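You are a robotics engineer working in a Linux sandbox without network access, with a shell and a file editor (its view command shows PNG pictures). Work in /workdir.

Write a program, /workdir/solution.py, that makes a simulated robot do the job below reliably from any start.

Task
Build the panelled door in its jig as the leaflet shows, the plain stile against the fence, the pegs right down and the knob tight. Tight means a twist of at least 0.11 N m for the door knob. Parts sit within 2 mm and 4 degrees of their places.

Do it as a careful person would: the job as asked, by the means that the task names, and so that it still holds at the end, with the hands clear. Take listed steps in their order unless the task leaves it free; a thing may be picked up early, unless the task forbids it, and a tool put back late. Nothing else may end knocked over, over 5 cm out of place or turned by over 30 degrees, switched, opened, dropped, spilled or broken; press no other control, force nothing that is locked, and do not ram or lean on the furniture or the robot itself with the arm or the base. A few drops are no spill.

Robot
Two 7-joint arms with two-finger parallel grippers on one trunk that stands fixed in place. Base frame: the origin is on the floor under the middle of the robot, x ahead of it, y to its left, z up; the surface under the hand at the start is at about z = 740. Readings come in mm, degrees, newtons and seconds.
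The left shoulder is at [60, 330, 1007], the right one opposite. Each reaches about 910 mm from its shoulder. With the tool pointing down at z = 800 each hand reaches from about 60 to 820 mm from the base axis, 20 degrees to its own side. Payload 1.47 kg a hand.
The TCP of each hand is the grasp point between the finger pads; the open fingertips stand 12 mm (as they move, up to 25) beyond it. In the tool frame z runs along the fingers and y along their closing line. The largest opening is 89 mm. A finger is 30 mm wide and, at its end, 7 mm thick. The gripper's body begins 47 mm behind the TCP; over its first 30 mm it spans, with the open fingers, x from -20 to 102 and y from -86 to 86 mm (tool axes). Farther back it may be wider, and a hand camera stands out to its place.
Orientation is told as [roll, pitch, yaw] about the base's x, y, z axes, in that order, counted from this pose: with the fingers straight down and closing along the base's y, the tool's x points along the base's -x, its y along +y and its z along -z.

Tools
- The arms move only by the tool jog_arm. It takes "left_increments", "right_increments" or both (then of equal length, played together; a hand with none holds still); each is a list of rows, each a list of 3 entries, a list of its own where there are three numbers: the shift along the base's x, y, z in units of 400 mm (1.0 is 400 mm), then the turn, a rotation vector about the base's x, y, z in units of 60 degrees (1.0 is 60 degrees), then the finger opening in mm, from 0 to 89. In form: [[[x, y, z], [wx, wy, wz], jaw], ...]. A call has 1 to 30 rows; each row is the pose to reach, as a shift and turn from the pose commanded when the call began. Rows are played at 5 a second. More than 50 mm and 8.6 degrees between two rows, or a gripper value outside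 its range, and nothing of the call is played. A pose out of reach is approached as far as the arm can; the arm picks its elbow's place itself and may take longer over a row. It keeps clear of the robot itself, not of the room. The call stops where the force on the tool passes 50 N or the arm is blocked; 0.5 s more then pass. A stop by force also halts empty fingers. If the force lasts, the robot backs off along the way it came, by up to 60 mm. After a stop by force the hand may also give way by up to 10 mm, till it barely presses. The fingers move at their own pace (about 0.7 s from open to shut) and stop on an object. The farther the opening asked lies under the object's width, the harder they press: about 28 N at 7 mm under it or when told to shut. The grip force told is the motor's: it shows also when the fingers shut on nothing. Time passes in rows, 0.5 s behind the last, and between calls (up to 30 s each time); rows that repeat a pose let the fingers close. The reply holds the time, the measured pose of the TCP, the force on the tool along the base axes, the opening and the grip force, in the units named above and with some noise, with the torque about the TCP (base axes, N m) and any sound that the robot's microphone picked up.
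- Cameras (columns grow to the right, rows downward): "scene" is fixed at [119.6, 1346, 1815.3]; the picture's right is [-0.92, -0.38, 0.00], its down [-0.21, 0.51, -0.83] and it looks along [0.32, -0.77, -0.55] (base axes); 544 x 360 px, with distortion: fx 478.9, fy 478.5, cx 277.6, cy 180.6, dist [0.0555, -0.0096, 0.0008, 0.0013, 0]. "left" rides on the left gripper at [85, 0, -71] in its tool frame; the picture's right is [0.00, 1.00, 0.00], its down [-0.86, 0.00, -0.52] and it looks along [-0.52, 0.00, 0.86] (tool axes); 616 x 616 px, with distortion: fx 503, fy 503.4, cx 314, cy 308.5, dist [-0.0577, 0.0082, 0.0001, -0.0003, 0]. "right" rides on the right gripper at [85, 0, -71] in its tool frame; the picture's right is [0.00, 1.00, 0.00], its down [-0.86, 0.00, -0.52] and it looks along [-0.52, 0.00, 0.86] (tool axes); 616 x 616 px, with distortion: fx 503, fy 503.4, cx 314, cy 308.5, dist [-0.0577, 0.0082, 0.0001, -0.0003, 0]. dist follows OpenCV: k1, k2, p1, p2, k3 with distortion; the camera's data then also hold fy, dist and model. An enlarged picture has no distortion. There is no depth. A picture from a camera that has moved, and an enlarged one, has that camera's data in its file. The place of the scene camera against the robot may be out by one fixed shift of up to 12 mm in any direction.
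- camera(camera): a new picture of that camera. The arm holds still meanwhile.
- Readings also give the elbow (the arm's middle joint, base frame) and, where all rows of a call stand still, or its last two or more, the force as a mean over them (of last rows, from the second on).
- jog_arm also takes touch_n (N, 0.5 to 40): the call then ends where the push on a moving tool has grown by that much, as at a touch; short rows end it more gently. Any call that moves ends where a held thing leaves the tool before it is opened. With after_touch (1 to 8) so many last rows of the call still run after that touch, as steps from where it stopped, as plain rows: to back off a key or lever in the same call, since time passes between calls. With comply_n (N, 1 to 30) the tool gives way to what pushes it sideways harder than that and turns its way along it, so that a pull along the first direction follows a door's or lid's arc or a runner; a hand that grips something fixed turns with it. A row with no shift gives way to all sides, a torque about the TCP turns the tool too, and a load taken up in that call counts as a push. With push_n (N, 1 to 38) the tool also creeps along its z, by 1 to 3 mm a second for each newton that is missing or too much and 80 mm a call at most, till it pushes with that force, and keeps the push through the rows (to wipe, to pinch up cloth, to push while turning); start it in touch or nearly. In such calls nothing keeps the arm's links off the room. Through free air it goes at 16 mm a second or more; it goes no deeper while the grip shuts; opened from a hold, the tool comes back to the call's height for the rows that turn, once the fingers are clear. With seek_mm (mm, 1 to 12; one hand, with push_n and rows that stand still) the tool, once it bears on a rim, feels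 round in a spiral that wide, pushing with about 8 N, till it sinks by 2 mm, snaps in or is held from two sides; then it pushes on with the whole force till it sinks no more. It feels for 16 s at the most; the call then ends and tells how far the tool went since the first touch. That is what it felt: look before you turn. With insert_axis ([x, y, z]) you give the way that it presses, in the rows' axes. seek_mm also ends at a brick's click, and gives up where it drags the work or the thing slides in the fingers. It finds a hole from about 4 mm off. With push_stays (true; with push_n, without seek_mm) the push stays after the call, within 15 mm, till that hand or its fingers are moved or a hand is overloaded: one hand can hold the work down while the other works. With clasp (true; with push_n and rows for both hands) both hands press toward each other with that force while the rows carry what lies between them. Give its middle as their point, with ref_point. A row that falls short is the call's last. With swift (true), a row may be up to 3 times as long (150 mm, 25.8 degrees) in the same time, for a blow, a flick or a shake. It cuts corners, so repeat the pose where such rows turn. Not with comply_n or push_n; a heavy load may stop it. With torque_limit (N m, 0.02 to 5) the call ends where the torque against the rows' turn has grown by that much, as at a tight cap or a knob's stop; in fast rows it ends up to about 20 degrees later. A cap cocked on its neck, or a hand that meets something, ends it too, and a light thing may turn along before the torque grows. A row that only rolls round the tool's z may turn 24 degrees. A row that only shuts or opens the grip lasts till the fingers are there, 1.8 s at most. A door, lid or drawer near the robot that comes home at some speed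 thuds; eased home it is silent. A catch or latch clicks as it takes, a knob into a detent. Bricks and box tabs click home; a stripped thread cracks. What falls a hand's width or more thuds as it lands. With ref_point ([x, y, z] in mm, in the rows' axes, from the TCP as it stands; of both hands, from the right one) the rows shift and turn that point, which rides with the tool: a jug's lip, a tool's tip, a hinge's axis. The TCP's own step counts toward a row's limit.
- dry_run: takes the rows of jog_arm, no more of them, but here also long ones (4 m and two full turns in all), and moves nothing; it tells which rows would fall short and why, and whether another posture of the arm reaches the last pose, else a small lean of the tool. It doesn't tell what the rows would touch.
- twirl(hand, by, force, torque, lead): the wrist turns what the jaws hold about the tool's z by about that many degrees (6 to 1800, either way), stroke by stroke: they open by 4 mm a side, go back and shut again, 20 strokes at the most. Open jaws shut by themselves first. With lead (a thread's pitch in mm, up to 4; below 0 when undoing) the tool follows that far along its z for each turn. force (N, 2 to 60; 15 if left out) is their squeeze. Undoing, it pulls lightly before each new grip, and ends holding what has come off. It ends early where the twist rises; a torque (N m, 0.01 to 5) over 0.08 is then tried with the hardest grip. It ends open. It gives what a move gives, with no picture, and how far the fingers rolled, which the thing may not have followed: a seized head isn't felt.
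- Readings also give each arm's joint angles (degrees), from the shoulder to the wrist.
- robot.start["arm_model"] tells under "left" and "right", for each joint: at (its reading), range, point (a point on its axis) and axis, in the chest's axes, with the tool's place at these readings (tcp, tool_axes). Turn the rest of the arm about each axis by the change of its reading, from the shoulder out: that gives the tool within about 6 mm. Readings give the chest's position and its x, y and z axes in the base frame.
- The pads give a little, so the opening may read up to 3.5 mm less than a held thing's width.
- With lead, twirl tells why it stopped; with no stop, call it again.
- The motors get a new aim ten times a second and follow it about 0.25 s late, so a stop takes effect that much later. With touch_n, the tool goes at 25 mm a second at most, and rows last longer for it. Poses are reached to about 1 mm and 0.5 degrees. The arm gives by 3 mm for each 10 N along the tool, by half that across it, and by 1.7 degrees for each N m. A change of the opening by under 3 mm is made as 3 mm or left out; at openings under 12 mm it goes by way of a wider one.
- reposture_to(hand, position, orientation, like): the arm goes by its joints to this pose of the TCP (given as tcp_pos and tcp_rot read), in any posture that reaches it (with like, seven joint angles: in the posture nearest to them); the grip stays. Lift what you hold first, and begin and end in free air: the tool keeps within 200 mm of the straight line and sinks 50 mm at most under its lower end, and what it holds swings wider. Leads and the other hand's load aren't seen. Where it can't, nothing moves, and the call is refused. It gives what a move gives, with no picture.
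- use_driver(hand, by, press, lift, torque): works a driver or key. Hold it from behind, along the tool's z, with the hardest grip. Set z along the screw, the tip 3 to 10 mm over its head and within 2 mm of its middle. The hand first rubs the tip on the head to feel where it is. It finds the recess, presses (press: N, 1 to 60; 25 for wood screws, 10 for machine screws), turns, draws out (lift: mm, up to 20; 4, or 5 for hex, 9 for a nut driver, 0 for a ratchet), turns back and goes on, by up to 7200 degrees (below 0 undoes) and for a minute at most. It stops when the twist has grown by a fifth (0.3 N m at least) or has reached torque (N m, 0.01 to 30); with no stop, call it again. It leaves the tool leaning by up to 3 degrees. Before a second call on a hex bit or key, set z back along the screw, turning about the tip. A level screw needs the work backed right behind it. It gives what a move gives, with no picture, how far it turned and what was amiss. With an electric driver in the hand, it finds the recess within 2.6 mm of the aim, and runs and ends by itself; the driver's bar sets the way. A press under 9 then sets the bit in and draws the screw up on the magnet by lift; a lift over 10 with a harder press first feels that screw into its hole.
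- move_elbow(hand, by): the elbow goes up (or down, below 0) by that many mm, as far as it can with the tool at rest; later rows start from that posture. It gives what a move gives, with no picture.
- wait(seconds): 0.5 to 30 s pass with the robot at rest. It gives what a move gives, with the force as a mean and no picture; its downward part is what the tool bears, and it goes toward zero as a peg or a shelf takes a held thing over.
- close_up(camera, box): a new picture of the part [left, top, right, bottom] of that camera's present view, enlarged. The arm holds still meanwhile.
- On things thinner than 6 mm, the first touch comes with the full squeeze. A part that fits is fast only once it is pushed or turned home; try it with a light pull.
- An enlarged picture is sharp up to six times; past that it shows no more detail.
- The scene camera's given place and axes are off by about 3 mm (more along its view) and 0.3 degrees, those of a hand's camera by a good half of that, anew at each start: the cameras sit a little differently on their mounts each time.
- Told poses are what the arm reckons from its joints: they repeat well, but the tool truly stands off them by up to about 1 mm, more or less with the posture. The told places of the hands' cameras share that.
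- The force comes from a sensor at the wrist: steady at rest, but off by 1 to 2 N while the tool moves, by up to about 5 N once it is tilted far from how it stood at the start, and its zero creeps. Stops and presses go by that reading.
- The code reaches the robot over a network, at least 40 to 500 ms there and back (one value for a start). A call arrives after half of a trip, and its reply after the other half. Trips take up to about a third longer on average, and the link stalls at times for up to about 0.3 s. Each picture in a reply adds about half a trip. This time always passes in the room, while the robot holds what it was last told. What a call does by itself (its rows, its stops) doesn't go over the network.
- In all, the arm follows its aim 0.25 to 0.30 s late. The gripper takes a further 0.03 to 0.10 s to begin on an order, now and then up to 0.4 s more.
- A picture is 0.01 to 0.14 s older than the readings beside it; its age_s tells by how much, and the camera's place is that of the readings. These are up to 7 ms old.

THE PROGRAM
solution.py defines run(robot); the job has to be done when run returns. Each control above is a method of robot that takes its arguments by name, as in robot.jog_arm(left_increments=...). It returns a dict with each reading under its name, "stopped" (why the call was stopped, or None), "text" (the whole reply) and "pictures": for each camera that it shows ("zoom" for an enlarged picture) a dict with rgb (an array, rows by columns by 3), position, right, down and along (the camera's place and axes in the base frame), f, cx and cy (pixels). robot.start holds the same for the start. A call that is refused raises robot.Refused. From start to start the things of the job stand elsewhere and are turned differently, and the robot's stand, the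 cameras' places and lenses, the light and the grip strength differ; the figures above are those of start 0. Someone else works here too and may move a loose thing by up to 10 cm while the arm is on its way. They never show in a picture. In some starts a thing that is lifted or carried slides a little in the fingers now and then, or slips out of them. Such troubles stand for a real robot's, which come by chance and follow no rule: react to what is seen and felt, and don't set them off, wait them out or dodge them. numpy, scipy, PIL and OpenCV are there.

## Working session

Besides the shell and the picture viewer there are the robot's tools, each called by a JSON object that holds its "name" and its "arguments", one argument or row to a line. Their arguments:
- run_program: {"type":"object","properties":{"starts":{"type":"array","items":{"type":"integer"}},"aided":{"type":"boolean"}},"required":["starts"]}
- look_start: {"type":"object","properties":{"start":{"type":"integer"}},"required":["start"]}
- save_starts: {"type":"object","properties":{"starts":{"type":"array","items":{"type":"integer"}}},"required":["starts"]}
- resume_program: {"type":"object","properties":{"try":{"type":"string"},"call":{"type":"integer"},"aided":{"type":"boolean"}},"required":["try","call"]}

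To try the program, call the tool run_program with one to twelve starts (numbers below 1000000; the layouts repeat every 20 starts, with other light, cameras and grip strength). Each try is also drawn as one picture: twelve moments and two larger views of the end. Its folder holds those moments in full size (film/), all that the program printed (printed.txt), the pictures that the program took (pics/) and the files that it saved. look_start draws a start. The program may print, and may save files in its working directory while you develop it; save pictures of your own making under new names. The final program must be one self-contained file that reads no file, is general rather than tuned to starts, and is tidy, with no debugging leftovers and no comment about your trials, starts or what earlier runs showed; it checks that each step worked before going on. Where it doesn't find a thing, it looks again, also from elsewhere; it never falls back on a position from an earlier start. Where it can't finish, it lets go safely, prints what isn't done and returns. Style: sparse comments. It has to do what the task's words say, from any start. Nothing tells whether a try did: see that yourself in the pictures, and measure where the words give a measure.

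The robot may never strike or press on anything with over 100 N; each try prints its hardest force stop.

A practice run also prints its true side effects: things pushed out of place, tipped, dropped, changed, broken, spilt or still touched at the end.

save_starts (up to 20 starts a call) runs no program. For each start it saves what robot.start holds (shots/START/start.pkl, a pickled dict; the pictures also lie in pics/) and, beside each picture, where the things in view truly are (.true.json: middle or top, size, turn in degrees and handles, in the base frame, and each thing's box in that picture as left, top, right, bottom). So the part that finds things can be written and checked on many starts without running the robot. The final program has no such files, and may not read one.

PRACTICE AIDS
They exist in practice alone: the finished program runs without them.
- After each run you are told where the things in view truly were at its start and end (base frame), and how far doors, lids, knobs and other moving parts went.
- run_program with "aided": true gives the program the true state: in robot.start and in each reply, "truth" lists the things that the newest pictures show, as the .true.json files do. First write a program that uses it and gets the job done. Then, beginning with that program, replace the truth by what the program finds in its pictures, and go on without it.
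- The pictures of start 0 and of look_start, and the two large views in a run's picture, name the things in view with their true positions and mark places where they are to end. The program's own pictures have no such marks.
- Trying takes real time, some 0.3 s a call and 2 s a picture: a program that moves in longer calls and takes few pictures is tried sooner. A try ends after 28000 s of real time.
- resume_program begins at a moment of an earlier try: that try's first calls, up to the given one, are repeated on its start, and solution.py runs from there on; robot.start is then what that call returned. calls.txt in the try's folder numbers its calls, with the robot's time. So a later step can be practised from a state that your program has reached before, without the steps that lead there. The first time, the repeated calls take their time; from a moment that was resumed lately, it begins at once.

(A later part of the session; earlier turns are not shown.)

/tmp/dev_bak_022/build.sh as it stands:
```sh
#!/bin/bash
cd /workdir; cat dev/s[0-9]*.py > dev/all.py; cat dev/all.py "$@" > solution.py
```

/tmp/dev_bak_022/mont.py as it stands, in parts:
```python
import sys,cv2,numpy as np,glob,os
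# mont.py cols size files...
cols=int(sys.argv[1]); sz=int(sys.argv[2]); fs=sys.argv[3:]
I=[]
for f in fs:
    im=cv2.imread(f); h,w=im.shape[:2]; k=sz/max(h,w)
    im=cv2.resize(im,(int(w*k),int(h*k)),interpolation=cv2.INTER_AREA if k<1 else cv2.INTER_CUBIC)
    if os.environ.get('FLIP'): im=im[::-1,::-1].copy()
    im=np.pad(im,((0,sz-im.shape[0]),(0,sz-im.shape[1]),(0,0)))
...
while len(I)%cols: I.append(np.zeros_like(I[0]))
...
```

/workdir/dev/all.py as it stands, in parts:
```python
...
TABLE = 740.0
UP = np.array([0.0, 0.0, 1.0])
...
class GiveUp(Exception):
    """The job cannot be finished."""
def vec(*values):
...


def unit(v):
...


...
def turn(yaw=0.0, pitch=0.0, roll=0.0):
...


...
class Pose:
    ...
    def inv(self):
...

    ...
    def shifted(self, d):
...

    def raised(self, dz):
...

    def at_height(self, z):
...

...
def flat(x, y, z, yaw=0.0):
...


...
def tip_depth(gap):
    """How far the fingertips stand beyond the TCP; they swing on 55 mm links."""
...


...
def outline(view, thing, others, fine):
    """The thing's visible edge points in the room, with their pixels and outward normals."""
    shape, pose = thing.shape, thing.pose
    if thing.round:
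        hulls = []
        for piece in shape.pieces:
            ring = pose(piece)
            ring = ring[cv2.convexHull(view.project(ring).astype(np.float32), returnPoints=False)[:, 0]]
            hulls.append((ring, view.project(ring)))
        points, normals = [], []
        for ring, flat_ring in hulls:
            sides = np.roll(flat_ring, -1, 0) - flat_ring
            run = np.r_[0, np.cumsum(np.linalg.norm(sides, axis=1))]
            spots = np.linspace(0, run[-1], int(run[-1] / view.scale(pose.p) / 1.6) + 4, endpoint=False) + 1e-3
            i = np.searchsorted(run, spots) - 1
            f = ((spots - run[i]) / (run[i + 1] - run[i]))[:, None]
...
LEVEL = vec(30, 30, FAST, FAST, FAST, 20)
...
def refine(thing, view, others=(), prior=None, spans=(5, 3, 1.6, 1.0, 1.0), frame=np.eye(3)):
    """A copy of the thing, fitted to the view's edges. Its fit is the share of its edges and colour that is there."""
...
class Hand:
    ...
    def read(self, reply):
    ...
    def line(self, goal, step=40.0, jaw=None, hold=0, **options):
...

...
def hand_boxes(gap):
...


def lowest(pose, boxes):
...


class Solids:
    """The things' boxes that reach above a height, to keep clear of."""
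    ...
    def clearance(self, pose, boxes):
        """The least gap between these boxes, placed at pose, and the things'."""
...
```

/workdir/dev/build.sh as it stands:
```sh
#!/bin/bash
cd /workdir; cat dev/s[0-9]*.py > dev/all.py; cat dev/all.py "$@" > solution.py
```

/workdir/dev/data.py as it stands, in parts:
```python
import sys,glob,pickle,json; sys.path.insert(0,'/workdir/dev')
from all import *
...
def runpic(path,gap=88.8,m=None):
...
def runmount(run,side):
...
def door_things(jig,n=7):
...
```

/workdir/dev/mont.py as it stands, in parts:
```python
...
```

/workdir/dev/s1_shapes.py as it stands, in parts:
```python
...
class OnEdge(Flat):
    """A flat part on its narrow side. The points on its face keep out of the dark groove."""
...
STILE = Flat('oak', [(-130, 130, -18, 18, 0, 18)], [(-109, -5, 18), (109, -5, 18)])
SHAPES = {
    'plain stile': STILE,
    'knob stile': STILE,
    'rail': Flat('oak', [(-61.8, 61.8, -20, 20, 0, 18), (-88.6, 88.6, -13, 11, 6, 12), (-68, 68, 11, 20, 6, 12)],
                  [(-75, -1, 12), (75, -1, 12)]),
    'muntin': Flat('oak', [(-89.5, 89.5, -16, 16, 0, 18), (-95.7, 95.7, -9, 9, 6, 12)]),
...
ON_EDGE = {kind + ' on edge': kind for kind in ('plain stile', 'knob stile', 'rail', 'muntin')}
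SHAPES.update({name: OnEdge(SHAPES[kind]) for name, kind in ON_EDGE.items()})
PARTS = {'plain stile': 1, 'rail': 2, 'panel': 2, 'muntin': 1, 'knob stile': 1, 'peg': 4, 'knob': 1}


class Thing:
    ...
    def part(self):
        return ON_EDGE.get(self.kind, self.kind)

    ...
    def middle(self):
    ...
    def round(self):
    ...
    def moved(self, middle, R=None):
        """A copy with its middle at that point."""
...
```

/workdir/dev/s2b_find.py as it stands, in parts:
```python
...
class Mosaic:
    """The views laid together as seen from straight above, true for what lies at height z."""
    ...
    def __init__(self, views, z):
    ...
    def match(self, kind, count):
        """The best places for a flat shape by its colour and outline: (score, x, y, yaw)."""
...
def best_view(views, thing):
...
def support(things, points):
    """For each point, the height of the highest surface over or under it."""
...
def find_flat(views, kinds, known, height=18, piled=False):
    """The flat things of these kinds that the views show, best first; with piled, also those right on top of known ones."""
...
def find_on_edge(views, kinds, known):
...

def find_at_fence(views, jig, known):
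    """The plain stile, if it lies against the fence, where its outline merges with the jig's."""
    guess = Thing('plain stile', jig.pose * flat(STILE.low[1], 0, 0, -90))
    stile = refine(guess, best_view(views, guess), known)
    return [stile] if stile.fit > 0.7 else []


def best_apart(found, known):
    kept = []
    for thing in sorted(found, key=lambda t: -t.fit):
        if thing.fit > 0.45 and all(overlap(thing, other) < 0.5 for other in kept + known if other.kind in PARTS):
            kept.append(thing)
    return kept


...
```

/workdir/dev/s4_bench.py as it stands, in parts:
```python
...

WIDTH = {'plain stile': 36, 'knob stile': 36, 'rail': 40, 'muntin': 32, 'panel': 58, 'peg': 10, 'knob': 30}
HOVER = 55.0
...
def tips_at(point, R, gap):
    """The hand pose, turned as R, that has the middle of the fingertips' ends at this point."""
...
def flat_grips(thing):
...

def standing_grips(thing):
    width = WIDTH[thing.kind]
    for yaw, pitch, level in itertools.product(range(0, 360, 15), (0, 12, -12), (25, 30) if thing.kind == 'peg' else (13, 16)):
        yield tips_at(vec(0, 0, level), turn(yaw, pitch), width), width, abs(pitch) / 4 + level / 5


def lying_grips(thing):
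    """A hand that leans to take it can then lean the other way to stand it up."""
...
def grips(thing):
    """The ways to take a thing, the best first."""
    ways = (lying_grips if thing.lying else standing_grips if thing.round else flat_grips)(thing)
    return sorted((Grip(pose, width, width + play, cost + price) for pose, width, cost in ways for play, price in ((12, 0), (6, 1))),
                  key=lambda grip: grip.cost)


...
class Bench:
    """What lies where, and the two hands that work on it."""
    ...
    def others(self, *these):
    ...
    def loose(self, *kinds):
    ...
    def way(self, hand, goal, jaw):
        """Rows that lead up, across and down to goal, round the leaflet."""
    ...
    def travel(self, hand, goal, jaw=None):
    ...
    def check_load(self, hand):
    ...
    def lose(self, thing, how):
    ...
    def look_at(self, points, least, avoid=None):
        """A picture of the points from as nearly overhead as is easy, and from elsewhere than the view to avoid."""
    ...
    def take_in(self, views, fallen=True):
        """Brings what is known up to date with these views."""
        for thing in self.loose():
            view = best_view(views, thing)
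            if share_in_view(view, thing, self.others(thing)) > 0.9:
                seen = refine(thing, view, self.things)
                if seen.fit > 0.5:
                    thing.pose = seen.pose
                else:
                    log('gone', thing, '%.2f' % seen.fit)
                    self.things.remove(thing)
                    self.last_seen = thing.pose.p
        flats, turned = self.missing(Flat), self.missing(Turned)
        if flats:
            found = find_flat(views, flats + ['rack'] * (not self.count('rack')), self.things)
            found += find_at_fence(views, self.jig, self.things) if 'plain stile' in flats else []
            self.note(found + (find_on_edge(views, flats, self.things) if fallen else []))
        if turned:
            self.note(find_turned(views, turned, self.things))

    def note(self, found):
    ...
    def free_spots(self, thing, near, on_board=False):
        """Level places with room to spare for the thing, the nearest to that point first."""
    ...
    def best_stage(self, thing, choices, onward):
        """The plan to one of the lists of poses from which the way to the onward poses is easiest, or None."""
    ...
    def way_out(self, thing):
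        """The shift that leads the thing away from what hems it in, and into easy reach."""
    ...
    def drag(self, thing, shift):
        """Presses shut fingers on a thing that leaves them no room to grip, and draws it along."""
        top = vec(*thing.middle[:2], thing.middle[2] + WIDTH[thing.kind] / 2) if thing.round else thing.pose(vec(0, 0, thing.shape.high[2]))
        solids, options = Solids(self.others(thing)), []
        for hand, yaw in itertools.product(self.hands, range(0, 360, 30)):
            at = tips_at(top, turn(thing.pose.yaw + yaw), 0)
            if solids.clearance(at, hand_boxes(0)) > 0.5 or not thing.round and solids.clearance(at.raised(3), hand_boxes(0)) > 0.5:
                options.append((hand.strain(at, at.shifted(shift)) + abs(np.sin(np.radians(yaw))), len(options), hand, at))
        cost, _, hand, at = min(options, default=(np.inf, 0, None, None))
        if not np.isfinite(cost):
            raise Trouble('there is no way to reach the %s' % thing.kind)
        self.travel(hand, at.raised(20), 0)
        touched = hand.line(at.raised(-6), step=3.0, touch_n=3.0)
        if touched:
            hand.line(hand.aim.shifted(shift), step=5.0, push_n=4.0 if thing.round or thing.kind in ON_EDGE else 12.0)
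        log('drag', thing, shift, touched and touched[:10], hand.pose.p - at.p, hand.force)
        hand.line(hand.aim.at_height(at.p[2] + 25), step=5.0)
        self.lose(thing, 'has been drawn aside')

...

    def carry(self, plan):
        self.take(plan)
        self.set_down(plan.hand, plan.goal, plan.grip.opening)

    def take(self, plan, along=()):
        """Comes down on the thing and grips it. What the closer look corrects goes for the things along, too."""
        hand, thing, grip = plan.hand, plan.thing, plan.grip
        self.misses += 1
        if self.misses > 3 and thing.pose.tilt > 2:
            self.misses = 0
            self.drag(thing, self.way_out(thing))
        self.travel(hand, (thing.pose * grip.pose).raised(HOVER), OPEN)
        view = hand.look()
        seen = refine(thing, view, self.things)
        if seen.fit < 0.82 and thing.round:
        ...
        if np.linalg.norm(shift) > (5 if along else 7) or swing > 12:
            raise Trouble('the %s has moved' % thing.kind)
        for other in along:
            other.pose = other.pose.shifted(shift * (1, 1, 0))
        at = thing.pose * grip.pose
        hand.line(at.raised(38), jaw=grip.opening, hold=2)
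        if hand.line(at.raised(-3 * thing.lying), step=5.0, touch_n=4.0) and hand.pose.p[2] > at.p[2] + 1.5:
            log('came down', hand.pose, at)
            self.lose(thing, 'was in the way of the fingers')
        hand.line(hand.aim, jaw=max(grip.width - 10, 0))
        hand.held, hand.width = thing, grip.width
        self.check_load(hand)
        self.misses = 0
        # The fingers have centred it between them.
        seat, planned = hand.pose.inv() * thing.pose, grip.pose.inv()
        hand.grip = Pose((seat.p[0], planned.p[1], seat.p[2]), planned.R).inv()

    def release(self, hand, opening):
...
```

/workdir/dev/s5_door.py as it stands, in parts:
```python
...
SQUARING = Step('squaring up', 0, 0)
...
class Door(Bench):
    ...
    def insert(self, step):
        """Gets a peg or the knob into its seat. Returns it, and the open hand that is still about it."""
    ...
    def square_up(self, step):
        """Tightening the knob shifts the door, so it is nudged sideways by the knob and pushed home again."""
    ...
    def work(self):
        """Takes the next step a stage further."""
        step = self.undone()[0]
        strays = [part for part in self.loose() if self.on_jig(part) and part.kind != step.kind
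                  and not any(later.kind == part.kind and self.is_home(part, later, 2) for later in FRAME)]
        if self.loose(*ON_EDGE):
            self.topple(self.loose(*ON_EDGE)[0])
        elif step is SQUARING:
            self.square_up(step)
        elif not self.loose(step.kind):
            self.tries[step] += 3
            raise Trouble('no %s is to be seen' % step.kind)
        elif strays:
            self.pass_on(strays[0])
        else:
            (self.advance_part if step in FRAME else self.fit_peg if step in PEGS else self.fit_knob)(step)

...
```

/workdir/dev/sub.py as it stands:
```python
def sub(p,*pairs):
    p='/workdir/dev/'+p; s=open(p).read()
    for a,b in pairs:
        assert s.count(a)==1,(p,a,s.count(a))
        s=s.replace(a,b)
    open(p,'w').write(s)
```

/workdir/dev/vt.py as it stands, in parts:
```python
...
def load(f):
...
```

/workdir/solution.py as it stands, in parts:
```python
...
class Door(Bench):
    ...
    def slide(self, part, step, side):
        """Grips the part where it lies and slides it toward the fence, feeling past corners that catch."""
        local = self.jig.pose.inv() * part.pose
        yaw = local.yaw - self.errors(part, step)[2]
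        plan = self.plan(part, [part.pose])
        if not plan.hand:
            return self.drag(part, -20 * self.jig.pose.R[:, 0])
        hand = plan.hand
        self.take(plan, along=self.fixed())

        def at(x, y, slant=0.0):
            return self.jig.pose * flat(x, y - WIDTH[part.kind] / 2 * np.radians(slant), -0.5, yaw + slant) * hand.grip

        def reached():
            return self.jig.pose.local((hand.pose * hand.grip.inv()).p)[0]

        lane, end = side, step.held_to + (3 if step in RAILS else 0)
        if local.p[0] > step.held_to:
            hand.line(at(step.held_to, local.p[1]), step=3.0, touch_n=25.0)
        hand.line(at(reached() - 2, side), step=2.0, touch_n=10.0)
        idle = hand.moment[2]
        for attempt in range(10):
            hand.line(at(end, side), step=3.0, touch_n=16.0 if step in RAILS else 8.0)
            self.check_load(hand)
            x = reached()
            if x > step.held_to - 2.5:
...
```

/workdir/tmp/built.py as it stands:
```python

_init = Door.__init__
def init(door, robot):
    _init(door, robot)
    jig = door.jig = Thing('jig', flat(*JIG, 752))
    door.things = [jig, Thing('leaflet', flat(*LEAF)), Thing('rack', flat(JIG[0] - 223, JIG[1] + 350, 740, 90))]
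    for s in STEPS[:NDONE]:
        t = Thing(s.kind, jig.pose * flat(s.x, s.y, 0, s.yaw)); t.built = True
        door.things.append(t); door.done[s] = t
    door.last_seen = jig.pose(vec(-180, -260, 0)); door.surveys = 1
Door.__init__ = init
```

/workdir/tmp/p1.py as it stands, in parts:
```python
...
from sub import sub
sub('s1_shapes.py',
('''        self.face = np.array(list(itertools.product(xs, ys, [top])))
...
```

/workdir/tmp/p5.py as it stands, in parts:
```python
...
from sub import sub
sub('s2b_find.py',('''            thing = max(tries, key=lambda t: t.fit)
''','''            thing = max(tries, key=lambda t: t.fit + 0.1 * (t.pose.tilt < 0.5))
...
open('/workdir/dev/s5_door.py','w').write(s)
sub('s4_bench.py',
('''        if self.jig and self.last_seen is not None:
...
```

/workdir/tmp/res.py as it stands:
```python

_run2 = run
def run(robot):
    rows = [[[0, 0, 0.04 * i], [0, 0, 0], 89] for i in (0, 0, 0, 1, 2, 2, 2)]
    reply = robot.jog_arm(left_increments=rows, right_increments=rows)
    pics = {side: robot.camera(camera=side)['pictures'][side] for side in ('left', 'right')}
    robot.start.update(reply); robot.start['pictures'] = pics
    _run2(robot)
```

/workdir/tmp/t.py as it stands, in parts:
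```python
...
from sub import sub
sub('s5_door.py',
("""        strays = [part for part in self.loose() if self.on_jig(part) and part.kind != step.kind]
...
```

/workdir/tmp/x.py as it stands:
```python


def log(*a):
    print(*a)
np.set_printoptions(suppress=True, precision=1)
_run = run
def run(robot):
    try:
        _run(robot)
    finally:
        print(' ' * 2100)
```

```bash
cd /workdir; cp -r dev dev_bak_039; cat > tmp/e.py <<'E'
import sys; sys.path.insert(0,'/workdir/dev')
from sub import sub
sub('s1_shapes.py',
("SHAPES.update({name: OnEdge(SHAPES[kind]) for name, kind in ON_EDGE.items()})\n",
 "SHAPES.update({name: OnEdge(SHAPES[kind]) for name, kind in ON_EDGE.items()})\nFALLEN = {**ON_EDGE, 'upturned stile': 'knob stile'}\n"),
("    'knob stile': STILE,\n", "    'knob stile': STILE,\n    'upturned stile': STILE,\n"),
("return ON_EDGE.get(self.kind, self.kind)", "return FALLEN.get(self.kind, self.kind)"))
sub('s2b_find.py',
("def find_at_fence(", '''def find_upturned(views, known):
    """The knob stile upside down, leaning on its stud and on one or the other of its long edges."""
    found = []
    for score, x, y, yaw in Mosaic(views, TABLE + 18).match('knob stile', 4):
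        for half, roll in itertools.product((0, 180), (34, -41)) if score > 0.55 else ():
            guess = Thing('upturned stile', Pose(R=turn(yaw + half, 0, roll))).moved(vec(x, y, TABLE))
            ground = np.median(support(known, guess.pose(STILE.skin)))
            guess.pose = guess.pose.raised(ground - lowest(guess.pose, STILE.boxes))
            found.append(refine(guess, best_view(views, guess), known, LEVEL))
    return [thing for thing in found if thing.fit > 0.7]


def find_at_fence('''),
("for other in kept + known if other.kind in PARTS)", "for other in kept + known if other.part in PARTS)"))
sub('s4_bench.py',
("WIDTH = {'plain stile': 36, 'knob stile': 36, 'rail': 40,", "WIDTH = {'plain stile': 36, 'knob stile': 36, 'upturned stile': 40, 'rail': 40,"),
("def standing_grips(thing):", '''def upturned_grips(thing):
    level = thing.pose.inv() * flat(*thing.middle[:2], lowest(thing.pose, thing.shape.boxes), thing.pose.yaw)
    return ((level * pose, width, cost) for pose, width, cost in flat_grips(thing) if abs(pose.p[0]) < 45 and pose.p[2] < 33)


def standing_grips(thing):'''),
("""    ways = (lying_grips if thing.lying else standing_grips if thing.round else flat_grips)(thing)
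""", """    if thing.round:
        ways = lying_grips(thing) if thing.lying else standing_grips(thing)
    else:
        ways = upturned_grips(thing) if thing.kind in FALLEN else flat_grips(thing)
"""),
("""            self.note(found + (find_on_edge(views, flats, self.things) if fallen else []))
""", """            found += find_on_edge(views, flats, self.things) if fallen else []
            found += find_upturned(views, self.things) if fallen and 'knob stile' in flats else []
            self.note(best_apart(found, self.things))
"""),
("push_n=4.0 if thing.round or thing.kind in ON_EDGE else 12.0", "push_n=4.0 if thing.round or thing.kind in FALLEN else 12.0"),
("    def carry(self, plan):", '''    def roll_up(self, thing):
        """Rolls the upturned stile onto its edge, with a pad that rubs up its raised side."""
        downhill = unit(thing.pose.R[:, 2] * (1, 1, 0))
        walls = Solids(self.others(thing), above=lowest(thing.pose, thing.shape.boxes) + 2.5)
        plan = self.plan(thing, [thing.pose])
        log('roll up', thing, plan.hand and plan.hand.side, '%.1f' % walls.clearance(thing.pose.shifted(12 * downhill), thing.shape.boxes))
        if not plan.hand or walls.clearance(thing.pose.shifted(12 * downhill), thing.shape.boxes) < 0:
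            self.drag(thing, self.way_out(thing))
        self.come_down(plan)
        ground, hand = lowest(thing.pose, thing.shape.boxes), plan.hand
        hand.line(hand.aim.shifted((plan.grip.opening - plan.grip.width - 2) / 2 * downhill), step=3.0)
        hand.line(hand.aim.shifted(24 * downhill).at_height(ground + 30 + tip_depth(hand.jaw)), step=3.0)
        self.lose(thing, 'has been rolled over')

    def carry(self, plan):'''),
('''    def take(self, plan, along=()):
        """Comes down on the thing and grips it. What the closer look corrects goes for the things along, too."""
''', '''    def come_down(self, plan, along=()):
        """Lowers the open hand about the thing. What the closer look corrects goes for the things along, too."""
'''),
("""            self.lose(thing, 'was in the way of the fingers')
        hand.line(hand.aim, jaw=max(grip.width - 10, 0))
""", """            self.lose(thing, 'was in the way of the fingers')

    def take(self, plan, along=()):
        hand, thing, grip = plan.hand, plan.thing, plan.grip
        self.come_down(plan, along)
        hand.line(hand.aim, jaw=max(grip.width - 10, 0))
"""))
sub('s5_door.py',
("""        elif step is SQUARING:
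            self.square_up(step)
""", """        elif self.loose('upturned stile'):
            self.roll_up(self.loose('upturned stile')[0])
        elif step is SQUARING:
            self.square_up(step)
"""))
E
python tmp/e.py
cat > tmp/cfg2.py <<'E'

JIG, LEAF, NDONE, SEED, COUNT = (603, -100), (702, -173, 740, -5), 6, 1, 8
E
grep -h "leaflet" runs/039_start121/printed.txt | head -2; grep -h "^found rack" runs/039_start1[23]1/printed.txt | head
cat > tmp/stop.py <<'E'

_work2 = Door.work
def work(self):
    if len(self.done) > NDONE: raise GiveUp('test over')
    _work2(self)
Door.work = work
E
cat > tmp/t2.py <<'E'
from data import *
import glob
for run in ('039_start120','039_start123','039_start127','039_start129'):
    m={s:runmount(run,s) for s in ('left','right')}
    for f in sorted(glob.glob('/workdir/runs/%s/pics/0[0-5]*_[lr]*.png'%run)):
        v=runpic(f,m=m[f.split('_')[-1][:-4]])
        r=find_upturned([v],[])
        if r:
            fl=find_flat([v],['plain stile','knob stile'],[])
            print(run,f[-13:],['%.2f %s'%(t.fit,t.middle.round()) for t in r],['%s %.2f %s'%(t.kind,t.fit,t.middle.round()) for t in fl])
E
dev/build.sh tmp/x.py; dev/py tmp/t2.py
```

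```text
found rack (379.8, 249.8, 740.0 | yaw 90.1, tilt 0.0) 0.98
found rack (479.8, 399.9, 740.0 | yaw 90.0, tilt 0.0) 0.99
039_start120 000_right.png ['0.78 [ 627. -202.  758.]'] ['knob stile 1.00 [ 632. -199.  749.]']
039_start120 /011_left.png ['0.71 [641. 212. 758.]'] ['plain stile 1.00 [640. 216. 749.]']
039_start120 016_right.png ['0.82 [ 633. -194.  758.]'] ['knob stile 1.00 [ 634. -198.  749.]']
039_start127 /000_left.png ['0.80 [493. 273. 758.]'] ['plain stile 0.75 [496. 276. 749.]']
039_start127 016_right.png ['0.80 [ 620. -171.  758.]'] ['knob stile 1.00 [ 620. -174.  749.]']
```

```bash
cd /workdir; dev/build.sh tmp/x.py tmp/cfg2.py tmp/built.py tmp/stop.py tmp/res.py; sed -i 's/^JIG.*/JIG, LEAF, NDONE, SEED, COUNT = (603, -100), (702, -173, 740, -5), 6, 1, 8/' tmp/cfg2.py; python -m py_compile solution.py
```

```text
(no output)
```

{"name": "resume_program", "arguments": {
  "try": "039_start121",
  "call": 197
}}

```text
start 121: the program ran to its end; ended at 976 s after 283 calls; force stops 0; side effects: none; picture: runs/043_start121/film.png
truly, at the start (base frame, mm): plain stile middle [441.0, 111.0, 749.0], turned -179.0 degrees; knob stile middle [508.0, -320.0, 755.0], turned -8.0 degrees; muntin middle [513.0, -574.0, 749.0], turned -6.0 degrees; door rail middle [568.0, 183.0, 749.0], turned -99.0 degrees; door panel middle [565.0, 282.0, 748.0], turned 1.0 degrees; door rail middle [333.0, -197.0, 749.0], turned 180.0 degrees; door panel middle [442.0, -454.0, 748.0], turned -10.0 degrees; walnut peg middle [372.0, 383.0, 760.0], turned -36.0 degrees; walnut peg middle [380.0, 270.0, 764.0], turned -90.0 degrees; walnut peg middle [380.0, 230.0, 764.0], turned -90.0 degrees; walnut peg middle [380.0, 190.0, 764.0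], turned -90.0 degrees; door knob middle [320.0, -369.0, 754.0], turned 135.0 degrees; leaflet middle [776.0, -180.0, 873.0], turned -95.0 degrees
truly, at the end (base frame, mm): plain stile middle [585.0, -100.0, 761.0], turned -90.0 degrees; knob stile middle [480.0, -305.0, 752.0], turned -4.0 degrees; muntin middle [505.0, -101.0, 761.0], turned 90.0 degrees; door rail middle [505.0, 10.0, 761.0], turned 90.0 degrees; door panel middle [545.0, -100.0, 760.0], turned -90.0 degrees; door rail middle [505.0, -211.0, 761.0], turned -89.0 degrees; door panel middle [466.0, -100.0, 760.0], turned 90.0 degrees; walnut peg middle [372.0, 383.0, 760.0], turned -36.0 degrees; walnut peg middle [380.0, 270.0, 764.0], turned -90.0 degrees; walnut peg middle [380.0, 230.0, 764.0], turned -90.0 degrees; walnut peg middle [380.0, 190.0, 764.0], turned -90.0 degrees; door knob middle [320.0, -369.0, 754.0], turned 135.0 degrees; leaflet middle [776.0, -180.0, 873.0], turned -95.0 degrees
, -316.9, 821.5 | yaw 175.5, tilt 0.0) [-73.1, 17.9, 74.5, 137.4, -26.8, 40.9, 25.9]
take upturned stile (478.7, -321.9, 750.1 | yaw 175.5, tilt 34.0) right fit 0.83 [ 1.1 -0.5  0.4] (0.0, 5.0, 16.4 | yaw 0.0, tilt 34.0) 52 0.1
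Trying again: the upturned stile has been rolled over.
Not finished: the upturned stile has been rolled over. Not done: knob stile, peg, peg, peg, peg, knob, squaring up.
```

```bash
cd /workdir; grep -v "^   built\|^go\|^repost" runs/043_start121/printed.txt | cut -c1-170 | head -24; ls runs/043_start121/pics/*.png | sed 's/.*\///' | tr '\n' ' ' | cut -c1-600
```

```text
found upturned stile (501.6, -381.4, 750.1 | yaw 175.4, tilt 34.0) 0.74
found knob (320.8, -368.5, 740.0 | yaw -0.0, tilt 0.0) 0.95
found peg (371.8, 382.5, 740.0 | yaw -0.0, tilt 0.0) 1.00
found peg (380.0, 269.1, 744.0 | yaw -0.0, tilt 0.0) 0.96
found peg (379.9, 229.0, 744.0 | yaw -0.0, tilt 0.0) 0.95
found peg (379.5, 189.1, 744.0 | yaw -0.0, tilt 0.0) 0.93
roll up upturned stile (501.6, -381.4, 750.1 | yaw 175.4, tilt 34.0) right 37.2
take upturned stile (501.6, -381.4, 750.1 | yaw 175.4, tilt 34.0) right fit 0.82 [ 0.6 -0.6  0.3] (-0.0, 5.0, 16.4 | yaw -0.0, tilt 34.0) 52 0.1
Trying again: the upturned stile has been rolled over.
found upturned stile (503.4, -353.9, 750.1 | yaw -4.7, tilt 34.0) 0.84
roll up upturned stile (503.4, -353.9, 750.1 | yaw -4.7, tilt 34.0) right 36.8
take upturned stile (503.4, -353.9, 750.1 | yaw -4.7, tilt 34.0) right fit 0.48 [-4.6 -2.5  0. ] (-0.0, 5.0, 16.4 | yaw 180.0, tilt 34.0) 52 0.1
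Trying again: the upturned stile is not where it was.
found upturned stile (502.3, -364.7, 750.1 | yaw 175.4, tilt 34.0) 0.73
roll up upturned stile (502.3, -364.7, 750.1 | yaw 175.4, tilt 34.0) right 37.7
take upturned stile (502.3, -364.7, 750.1 | yaw 175.4, tilt 34.0) right fit 0.80 [-0.1 -1.5  0.4] (-0.0, 5.0, 16.4 | yaw -0.0, tilt 34.0) 52 0.1
Trying again: the upturned stile has been rolled over.
found upturned stile (502.6, -349.8, 750.1 | yaw 175.4, tilt 34.0) 0.80
roll up upturned stile (502.6, -349.8, 750.1 | yaw 175.4, tilt 34.0) right 38.9
drag upturned stile (502.6, -349.8, 750.1 | yaw 175.4, tilt 34.0) [-15.    1.2   0. ] stopped in [-13.6   0.8   0.8] [2.  0.3 3.8]
Trying again: the upturned stile has been drawn aside.
found upturned stile (499.2, -352.2, 750.1 | yaw 175.2, tilt 34.0) 0.77
roll up upturned stile (499.2, -352.2, 750.1 | yaw 175.2, tilt 34.0) right 35.4
take upturned stile (499.2, -352.2, 750.1 | yaw 175.2, tilt 34.0) right fit 0.81 [ 0.5 -0.9  0.4] (0.0, 5.0, 16.4 | yaw 0.0, tilt 34.0) 52 0.1
238_left.png 239_right.png 241_right.png 245_right.png 247_left.png 251_left.png 254_right.png 256_right.png 258_right.png 267_right.png 269_right.png 271_left.png 274_left.png 277_right.png 279_right.png 283_right.png 286_right.png 289_right.png 293_right.png 296_right.png 300_right.png 307_right.png 309_right.png 313_right.png 322_right.png 324_right.png 327_right.png 330_right.png 338_right.png 340_right.png 344_right.png 347_right.png 355_right.png 357_right.png 361_right.png 364_right.png 372_right.png 374_right.png 378_right.png 387_right.png 389_right.png 392_right.png 395_right.png 402
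```

```bash
cd /workdir; cat > tmp/e.py <<'E'
import sys,re; sys.path.insert(0,'/workdir/dev')
from sub import sub
def cut(f,a,b):
    s=open('/workdir/dev/'+f).read(); i=s.index(a); return s[i:s.index(b,i)]
sub('s2b_find.py',
(cut('s2b_find.py','def find_upturned','def find_at_fence'), '''def fit_upturned(view, middle, yaw, known):
    """The knob stile upside down, leaning on its stud and on one or the other of its long edges."""
    fits = []
    for half, roll in itertools.product((0, 180), (34, -41)):
        guess = Thing('upturned stile', Pose(R=turn(yaw + half, 0, roll))).moved(middle)
        ground = np.median(support(known, guess.pose(STILE.skin)))
        guess.pose = guess.pose.raised(ground - lowest(guess.pose, STILE.boxes))
        fits.append(refine(guess, view, known, LEVEL))
    return max(fits, key=lambda thing: thing.fit)


def find_upturned(views, known):
    guesses = [Thing('knob stile', flat(x, y, TABLE, yaw))
               for score, x, y, yaw in Mosaic(views, TABLE + 18).match('knob stile', 4) if score > 0.55]
    found = [fit_upturned(best_view(views, guess), guess.middle, guess.pose.yaw, known) for guess in guesses]
    return [thing for thing in found if thing.fit > 0.68]


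'''))
sub('s4_bench.py',
("'upturned stile': 40,", "'upturned stile': 38,"),
(cut('s4_bench.py','def upturned_grips','def standing_grips'), '''def upturned_grips(thing):
    """The hand leans a little toward the raised side, so that it has far to lean the other way."""
    level = thing.pose.inv() * flat(*thing.middle[:2], lowest(thing.pose, STILE.boxes), thing.pose.yaw)
    for along, yaw, pitch in itertools.product((0, 24, -24, 48, -48), (0, 180), (0, 10, -10)):
        R = turn(roll=-9 * np.sign(thing.pose.R[2, 1])) @ turn(yaw, pitch)
        yield level * tips_at(vec(along, 0, 6.5 + abs(pitch) / 3.5), R, 38), 38, (along / 40) ** 2 + abs(pitch) / 5


'''),
(cut('s4_bench.py','    def roll_up','    def carry'), '''    def roll_up(self, thing):
        """Takes the upturned stile by its corners and tips it past its balance, so that it stands on its edge."""
        view = self.look_at(thing.pose(thing.shape.face), 230)
        seen = fit_upturned(view, thing.middle, thing.pose.yaw, self.others(thing))
        log('roll up', thing, seen, '%.2f' % seen.fit)
        if seen.fit < 0.6:
            self.lose(thing, 'is not where it was')
        thing.pose = seen.pose
        roll = (thing.pose.tilt + 44) * np.sign(thing.pose.R[2, 1])
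        choices = [[thing.moved(spot(27 * UP), turn(spot.yaw + half, 0, roll)).pose for half in (0, 180)]
                   for spot in itertools.islice(self.free_spots(thing, thing.pose.p), 0, 60, 5)]
        plan = self.best_stage(thing, choices, lambda pose: ())
        if not plan:
            self.drag(thing, self.way_out(thing))
        self.carry(plan)
        self.lose(thing, 'has been tipped over')

'''),
('''    def come_down(self, plan, along=()):
        """Lowers the open hand about the thing. What the closer look corrects goes for the things along, too."""
''','''    def take(self, plan, along=()):
        """Comes down on the thing and grips it. What the closer look corrects goes for the things along, too."""
'''),
("""            self.lose(thing, 'was in the way of the fingers')

    def take(self, plan, along=()):
        hand, thing, grip = plan.hand, plan.thing, plan.grip
        self.come_down(plan, along)
""","""            self.lose(thing, 'was in the way of the fingers')
"""))
E
python tmp/e.py; dev/build.sh tmp/x.py
cat > tmp/t2.py <<'E'
from data import *
class R: pass
b=Bench.__new__(Bench)
import pickle
r=R(); r.start=pickle.load(open('/workdir/shots/0/start.pkl','rb'))
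b.__init__(r)
b.jig=Thing('jig',flat(603,-100,752)); b.things=door_things(b.jig,6)
for roll in (34,-41):
  for x,y,yaw in ((501,-381,175),(501,-381,-5),(700,-400,0),(400,200,80),(420,-100,90)):
    t=Thing('upturned stile',Pose(R=turn(yaw,0,roll))).moved(vec(x,y,0)); t.pose=t.pose.raised(TABLE+12*(y==-100)-lowest(t.pose,STILE.boxes))
    b.things.append(t)
    rl=(t.pose.tilt+44)*np.sign(t.pose.R[2,1])
    ch=[[t.moved(spot(27*UP),turn(spot.yaw+h,0,rl)).pose for h in (0,180)] for spot in itertools.islice(b.free_spots(t,t.pose.p),0,60,5)]
    p=b.best_stage(t,ch,lambda q:())
    print(roll,x,y,yaw,len(ch),p and (round(p.cost,1),p.hand.side,p.grip.opening,t.pose*p.grip.pose,p.goal*p.grip.pose,round(lowest(p.goal*p.grip.pose,hand_boxes(p.grip.opening))-TABLE,1)))
    b.things.remove(t)
E
dev/py tmp/t2.py
```

```text
34 501 -381 175 12 (0.7, 'right', 50, (500.7, -384.8, 770.4 | yaw 175.0, tilt 9.0), (501.0, -373.8, 778.9 | yaw 180.0, tilt 35.0), np.float64(1.6))
34 501 -381 -5 12 (0.7, 'right', 50, (501.3, -377.2, 770.4 | yaw 175.0, tilt 9.0), (501.0, -386.2, 778.9 | yaw 180.0, tilt 35.0), np.float64(1.6))
34 700 -400 0 12 (0.7, 'right', 50, (700.0, -396.2, 770.4 | yaw 180.0, tilt 9.0), (601.0, -406.2, 778.9 | yaw 180.0, tilt 35.0), np.float64(1.6))
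34 400 200 80 12 (0.7, 'left', 50, (396.3, 200.7, 770.4 | yaw 80.0, tilt 9.0), (407.2, 220.0, 778.9 | yaw 90.0, tilt 35.0), np.float64(1.6))
34 420 -100 90 12 None
-41 501 -381 175 12 (1.7, 'right', 44, (501.3, -377.2, 770.4 | yaw 175.0, tilt 9.0), (501.0, -385.5, 778.1 | yaw 180.0, tilt 35.0), np.float64(1.9))
-41 501 -381 -5 12 (1.7, 'right', 44, (500.7, -384.8, 770.4 | yaw 175.0, tilt 9.0), (501.0, -374.5, 778.1 | yaw 180.0, tilt 35.0), np.float64(1.9))
-41 700 -400 0 12 (1.7, 'right', 44, (700.0, -403.8, 770.4 | yaw 180.0, tilt 9.0), (601.0, -394.5, 778.1 | yaw 180.0, tilt 35.0), np.float64(1.9))
-41 400 200 80 12 (1.7, 'right', 44, (403.7, 199.3, 770.4 | yaw -100.0, tilt 9.0), (395.5, 220.0, 778.1 | yaw -90.0, tilt 35.0), np.float64(1.9))
-41 420 -100 90 12 None
```

```bash
cd /workdir; dev/build.sh tmp/x.py tmp/cfg2.py tmp/built.py tmp/stop.py tmp/res.py; python -m py_compile solution.py
```

```text
(no output)
```

{"name": "resume_program", "arguments": {
  "try": "039_start121",
  "call": 197
}}

```text
start 121: the program ran to its end; ended at 1154 s after 335 calls; force stops 0; side effects: door knob stile on the floor; picture: runs/044_start121/film.png
truly, at the start (base frame, mm): plain stile middle [441.0, 111.0, 749.0], turned -179.0 degrees; knob stile middle [508.0, -320.0, 755.0], turned -8.0 degrees; muntin middle [513.0, -574.0, 749.0], turned -6.0 degrees; door rail middle [568.0, 183.0, 749.0], turned -99.0 degrees; door panel middle [565.0, 282.0, 748.0], turned 1.0 degrees; door rail middle [333.0, -197.0, 749.0], turned 180.0 degrees; door panel middle [442.0, -454.0, 748.0], turned -10.0 degrees; walnut peg middle [372.0, 383.0, 760.0], turned -36.0 degrees; walnut peg middle [380.0, 270.0, 764.0], turned -90.0 degrees; walnut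 peg middle [380.0, 230.0, 764.0], turned -90.0 degrees; walnut peg middle [380.0, 190.0, 764.0], turned -90.0 degrees; door knob middle [320.0, -369.0, 754.0], turned 135.0 degrees; leaflet middle [776.0, -180.0, 873.0], turned -95.0 degrees
truly, at the end (base frame, mm): plain stile middle [585.0, -100.0, 761.0], turned -90.0 degrees; muntin middle [505.0, -101.0, 761.0], turned 90.0 degrees; door rail middle [505.0, 10.0, 761.0], turned 90.0 degrees; door panel middle [545.0, -100.0, 760.0], turned -90.0 degrees; door rail middle [505.0, -211.0, 761.0], turned -89.0 degrees; door panel middle [466.0, -100.0, 760.0], turned 90.0 degrees; walnut peg middle [372.0, 383.0, 760.0], turned -36.0 degrees; walnut peg middle [380.0, 270.0, 764.0], turned -90.0 degrees; walnut peg middle [380.0, 230.0, 764.0], turned -90.0 degrees; walnut peg middle [380.0, 190.0, 764.0], turned -90.0 degrees; door knob middle [320.0, -369.0, 754.0], turned 135.0 degrees; leaflet middle [776.0, -180.0, 873.0], turned -95.0 degrees
3.4, 90.3, 96.8, -48.6, 56.6, 29.7]
go right None (537.1, -126.2, 999.1 | yaw -30.0, tilt 26.2) [-33.6, 67.5, 97.9, 77.3, -42.7, 106.6, -95.8]
   built plain stile [0.3 0.3 0. ] 0.94
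   built rail [0.3 0.3 0.1] 1.00
   built rail [ 0.  -0.7  0.5] 0.97
Trying again: no knob stile is to be seen.
Not finished: no knob stile is to be seen. Not done: knob stile, peg, peg, peg, peg, knob, squaring up.
```

```bash
cd /workdir; grep -v "^   built\|^go\|^repost\|^found [pk][en][go][ b] *(" runs/044_start121/printed.txt | cut -c1-170 | head -40
```

```text
found upturned stile (501.5, -380.9, 750.1 | yaw 175.4, tilt 34.0) 0.74
roll up upturned stile (501.5, -380.9, 750.1 | yaw 175.4, tilt 34.0) upturned stile (501.2, -381.9, 750.1 | yaw 175.4, tilt 34.0) 0.73
take upturned stile (501.2, -381.9, 750.1 | yaw 175.4, tilt 34.0) right fit 0.84 [ 1.  -0.3  0.3] (0.0, 10.3, 17.5 | yaw 0.0, tilt 43.0) 50 0.7
set upturned stile None [-0.4 -0.4 -3.9] [-0.3 -0.3 -0.7]
Trying again: the upturned stile has been tipped over.
found upturned stile (499.4, -399.1, 750.1 | yaw 179.8, tilt 34.0) 0.72
roll up upturned stile (499.4, -399.1, 750.1 | yaw 179.8, tilt 34.0) upturned stile (499.3, -400.3, 750.1 | yaw 179.9, tilt 34.0) 0.91
take upturned stile (499.3, -400.3, 750.1 | yaw 179.9, tilt 34.0) right fit 0.92 [0.8 0.4 0.3] (0.0, 10.3, 17.5 | yaw 0.0, tilt 43.0) 50 0.7
set upturned stile None [-0.2 -0.3 -3.4] [-0.2 -0.4 -0.7]
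Trying again: the upturned stile has been tipped over.
found upturned stile (500.3, -421.7, 750.1 | yaw 179.7, tilt 34.0) 0.74
roll up upturned stile (500.3, -421.7, 750.1 | yaw 179.7, tilt 34.0) upturned stile (499.4, -423.1, 750.1 | yaw 179.7, tilt 34.0) 0.90
take upturned stile (499.4, -423.1, 750.1 | yaw 179.7, tilt 34.0) right fit 0.92 [1.1 0.  0.2] (0.0, 10.3, 17.5 | yaw 0.0, tilt 43.0) 50 0.7
set upturned stile None [-0.3  0.2 -3.8] [-0.4 -0.3 -0.6]
Trying again: the upturned stile has been tipped over.
found upturned stile (500.5, -439.6, 750.1 | yaw 179.5, tilt 34.0) 0.74
roll up upturned stile (500.5, -439.6, 750.1 | yaw 179.5, tilt 34.0) upturned stile (499.6, -440.2, 750.1 | yaw 179.6, tilt 34.0) 0.91
take upturned stile (499.6, -440.2, 750.1 | yaw 179.6, tilt 34.0) right fit 0.90 [0.5 0.2 0.3] (-0.0, 10.3, 17.5 | yaw -0.0, tilt 43.0) 50 0.7
set upturned stile None [ 0.1 -0.  -4.4] [-0.2 -0.3 -0.8]
Trying again: the upturned stile has been tipped over.
found upturned stile (500.5, -461.3, 750.1 | yaw -179.9, tilt 34.0) 0.74
roll up upturned stile (500.5, -461.3, 750.1 | yaw -179.9, tilt 34.0) upturned stile (500.1, -462.6, 750.1 | yaw -179.9, tilt 34.0) 0.96
take upturned stile (500.1, -462.6, 750.1 | yaw -179.9, tilt 34.0) right fit 0.92 [1.  0.4 0.3] (0.0, 10.3, 17.5 | yaw 0.0, tilt 43.0) 50 0.7
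set upturned stile None [ 0.2 -0.2 -4. ] [-0.3 -0.3 -0.8]
Trying again: the upturned stile has been tipped over.
found upturned stile (500.5, -478.7, 750.1 | yaw 179.3, tilt 34.0) 0.72
roll up upturned stile (500.5, -478.7, 750.1 | yaw 179.3, tilt 34.0) upturned stile (499.7, -480.1, 750.1 | yaw 179.4, tilt 34.0) 0.96
take upturned stile (499.7, -480.1, 750.1 | yaw 179.4, tilt 34.0) right fit 0.89 [0.8 0.3 0.2] (0.0, 10.3, 17.5 | yaw 0.0, tilt 43.0) 50 0.7
set upturned stile None [-0.3  0.5 -3.3] [-0.3 -0.4 -0.9]
Trying again: the upturned stile has been tipped over.
found upturned stile (501.4, -499.8, 750.1 | yaw 179.8, tilt 34.0) 0.73
roll up upturned stile (501.4, -499.8, 750.1 | yaw 179.8, tilt 34.0) upturned stile (500.5, -500.8, 750.1 | yaw 179.9, tilt 34.0) 0.97
take upturned stile (500.5, -500.8, 750.1 | yaw 179.9, tilt 34.0) right fit 0.88 [0.6 0.6 0.3] (0.0, 10.3, 17.5 | yaw 0.0, tilt 43.0) 50 0.7
set upturned stile None [ 0.1  0.  -4.5] [-0.1 -0.4 -0.9]
Trying again: the upturned stile has been tipped over.
found upturned stile (501.3, -519.5, 750.1 | yaw 179.9, tilt 34.0) 0.75
roll up upturned stile (501.3, -519.5, 750.1 | yaw 179.9, tilt 34.0) upturned stile (500.2, -520.3, 750.1 | yaw 179.9, tilt 34.0) 0.97
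take upturned stile (500.2, -520.3, 750.1 | yaw 179.9, tilt 34.0) right fit 0.89 [ 1.1 -0.   0.2] (0.0, 10.3, 17.5 | yaw 0.0, tilt 43.0) 50 0.7
set upturned stile None [-0.1 -0.2 -3.7] [-0.2 -0.5 -1.1]
Trying again: the upturned stile has been tipped over.
```

```bash
cd /workdir; grep -v "^   built\|^go\|^repost\|^found [pk][en][go][ b] *(" runs/044_start121/printed.txt | cut -c1-170 | sed -n '41,100p' | grep -v "^set\|tipped over\|^take up" | head -24;  python dev/mont.py 2 500 runs/039_start121/pics/250_right.png runs/039_start121/pics/000_scene.png runs/039_start121/pics/244_left.png runs/039_start121/pics/261_right.png
```

```text
found upturned stile (501.4, -540.4, 750.1 | yaw 179.7, tilt 34.0) 0.77
roll up upturned stile (501.4, -540.4, 750.1 | yaw 179.7, tilt 34.0) upturned stile (500.5, -541.2, 750.1 | yaw 179.6, tilt 34.0) 0.95
Trying again: the upturned stile is no longer between the fingers.
found upturned stile (502.4, -546.0, 750.1 | yaw 178.9, tilt 34.0) 0.80
roll up upturned stile (502.4, -546.0, 750.1 | yaw 178.9, tilt 34.0) upturned stile (502.4, -546.6, 750.1 | yaw 178.8, tilt 34.0) 0.93
found upturned stile (504.8, -548.1, 750.1 | yaw 0.2, tilt 34.0) 0.81
roll up upturned stile (504.8, -548.1, 750.1 | yaw 0.2, tilt 34.0) upturned stile (500.6, -561.0, 750.1 | yaw -179.8, tilt 34.0) 0.91
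found upturned stile (499.2, -568.0, 750.1 | yaw -0.5, tilt 34.0) 0.79
roll up upturned stile (499.2, -568.0, 750.1 | yaw -0.5, tilt 34.0) upturned stile (500.4, -580.6, 750.1 | yaw 179.4, tilt 34.0) 0.91
found upturned stile (500.9, -598.6, 750.1 | yaw -179.8, tilt 34.0) 0.81
roll up upturned stile (500.9, -598.6, 750.1 | yaw -179.8, tilt 34.0) upturned stile (500.0, -599.6, 750.1 | yaw -179.9, tilt 34.0) 0.90
Trying again: the upturned stile is no longer between the fingers.
Trying again: no knob stile is to be seen.
Trying again: no knob stile is to be seen.
Not finished: no knob stile is to be seen. Not done: knob stile, peg, peg, peg, peg, knob, squaring up.
                                                                                                                                                                          
```

View /workdir/tmp/a.png

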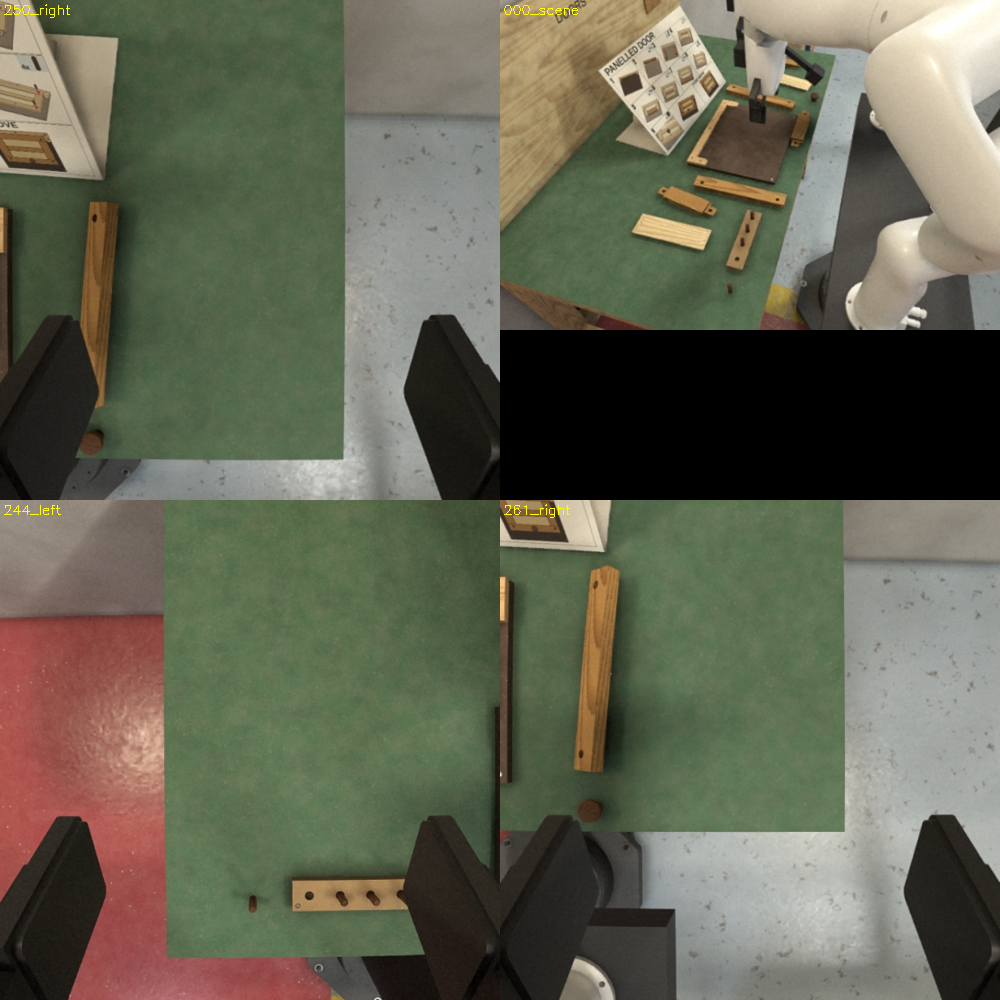

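```bash
cd /workdir; cat > tmp/e.py <<'E'
import sys,re; sys.path.insert(0,'/workdir/dev')
from sub import sub
sub('s4_bench.py',
("vec(along, 0, 6.5 + abs(pitch) / 3.5)","vec(along, 0, 7 + abs(pitch) / 3.5)"),
("roll = (thing.pose.tilt + 44) * np.sign","roll = (thing.pose.tilt + 36) * np.sign"),
("""        self.carry(plan)
        self.lose(thing, 'has been tipped over')
""","""        hand = plan.hand
        self.take(plan)
        self.travel(hand, (plan.goal * hand.grip).raised(12))
        hand.line(hand.aim.raised(-24), step=2.5, touch_n=3.5)
        self.check_load(hand)
        log('tip', hand.pose, hand.gap, hand.force)
        self.release(hand, hand.gap + 4)
        # The upper pad leads it over, while the lower one gets out of its way.
        hand.line(hand.aim.shifted(18 * unit(plan.goal.R[:, 2] * (1, 1, 0)) + 8 * UP), step=3.0)
        self.lose(thing, 'has been tipped over')
"""))
E
python tmp/e.py; cat >> tmp/stop.py <<'E'
_work3, NW = Door.work, [0]
def work(self):
    NW[0] += 1
    if NW[0] > 9: raise GiveUp('test limit')
    _work3(self)
Door.work = work
E
dev/build.sh tmp/x.py tmp/cfg2.py tmp/built.py tmp/stop.py tmp/res.py; python -m py_compile solution.py
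```

```text
(no output)
```

{"name": "resume_program", "arguments": {
  "try": "039_start121",
  "call": 197
}}

```text
start 121: the program ran to its end; ended at 599 s after 85 calls; force stops 0; side effects: none; picture: runs/045_start121/film.png
truly, at the start (base frame, mm): plain stile middle [441.0, 111.0, 749.0], turned -179.0 degrees; knob stile middle [508.0, -320.0, 755.0], turned -8.0 degrees; muntin middle [513.0, -574.0, 749.0], turned -6.0 degrees; door rail middle [568.0, 183.0, 749.0], turned -99.0 degrees; door panel middle [565.0, 282.0, 748.0], turned 1.0 degrees; door rail middle [333.0, -197.0, 749.0], turned 180.0 degrees; door panel middle [442.0, -454.0, 748.0], turned -10.0 degrees; walnut peg middle [372.0, 383.0, 760.0], turned -36.0 degrees; walnut peg middle [380.0, 270.0, 764.0], turned -90.0 degrees; walnut peg middle [380.0, 230.0, 764.0], turned -90.0 degrees; walnut peg middle [380.0, 190.0, 764.0], turned -90.0 degrees; door knob middle [320.0, -369.0, 754.0], turned 135.0 degrees; leaflet middle [776.0, -180.0, 873.0], turned -95.0 degrees
truly, at the end (base frame, mm): plain stile middle [585.0, -100.0, 761.0], turned -90.0 degrees; knob stile middle [425.0, -100.0, 767.0], turned 90.0 degrees; muntin middle [505.0, -101.0, 761.0], turned 90.0 degrees; door rail middle [505.0, 10.0, 761.0], turned 90.0 degrees; door panel middle [545.0, -100.0, 760.0], turned -90.0 degrees; door rail middle [505.0, -210.0, 761.0], turned -90.0 degrees; door panel middle [466.0, -100.0, 760.0], turned 90.0 degrees; walnut peg middle [380.0, 270.0, 764.0], turned -90.0 degrees; walnut peg middle [380.0, 230.0, 764.0], turned -90.0 degrees; walnut peg middle [380.0, 190.0, 764.0], turned -90.0 degrees; door knob middle [320.0,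 -369.0, 754.0], turned 135.0 degrees; leaflet middle [776.0, -180.0, 873.0], turned -95.0 degrees
.0 | yaw -150.0, tilt 0.0) [-120.6, 53.3, 124.4, 122.1, -41.3, 93.7, -15.0]
go right None (537.0, -126.0, 999.1 | yaw -30.0, tilt 26.2) [-33.9, 63.6, 93.7, 77.3, -38.2, 104.2, -98.2]
   built plain stile [0.4 0.3 0. ] 0.93
   built rail [0.6 0.2 0.1] 1.00
   built rail [ 0.  -0.3 -0. ] 1.00
HOME knob stile [ 0.4 -0.3 -0. ]
Not finished: test over. Not done: peg, peg, peg, peg, knob, squaring up.
```

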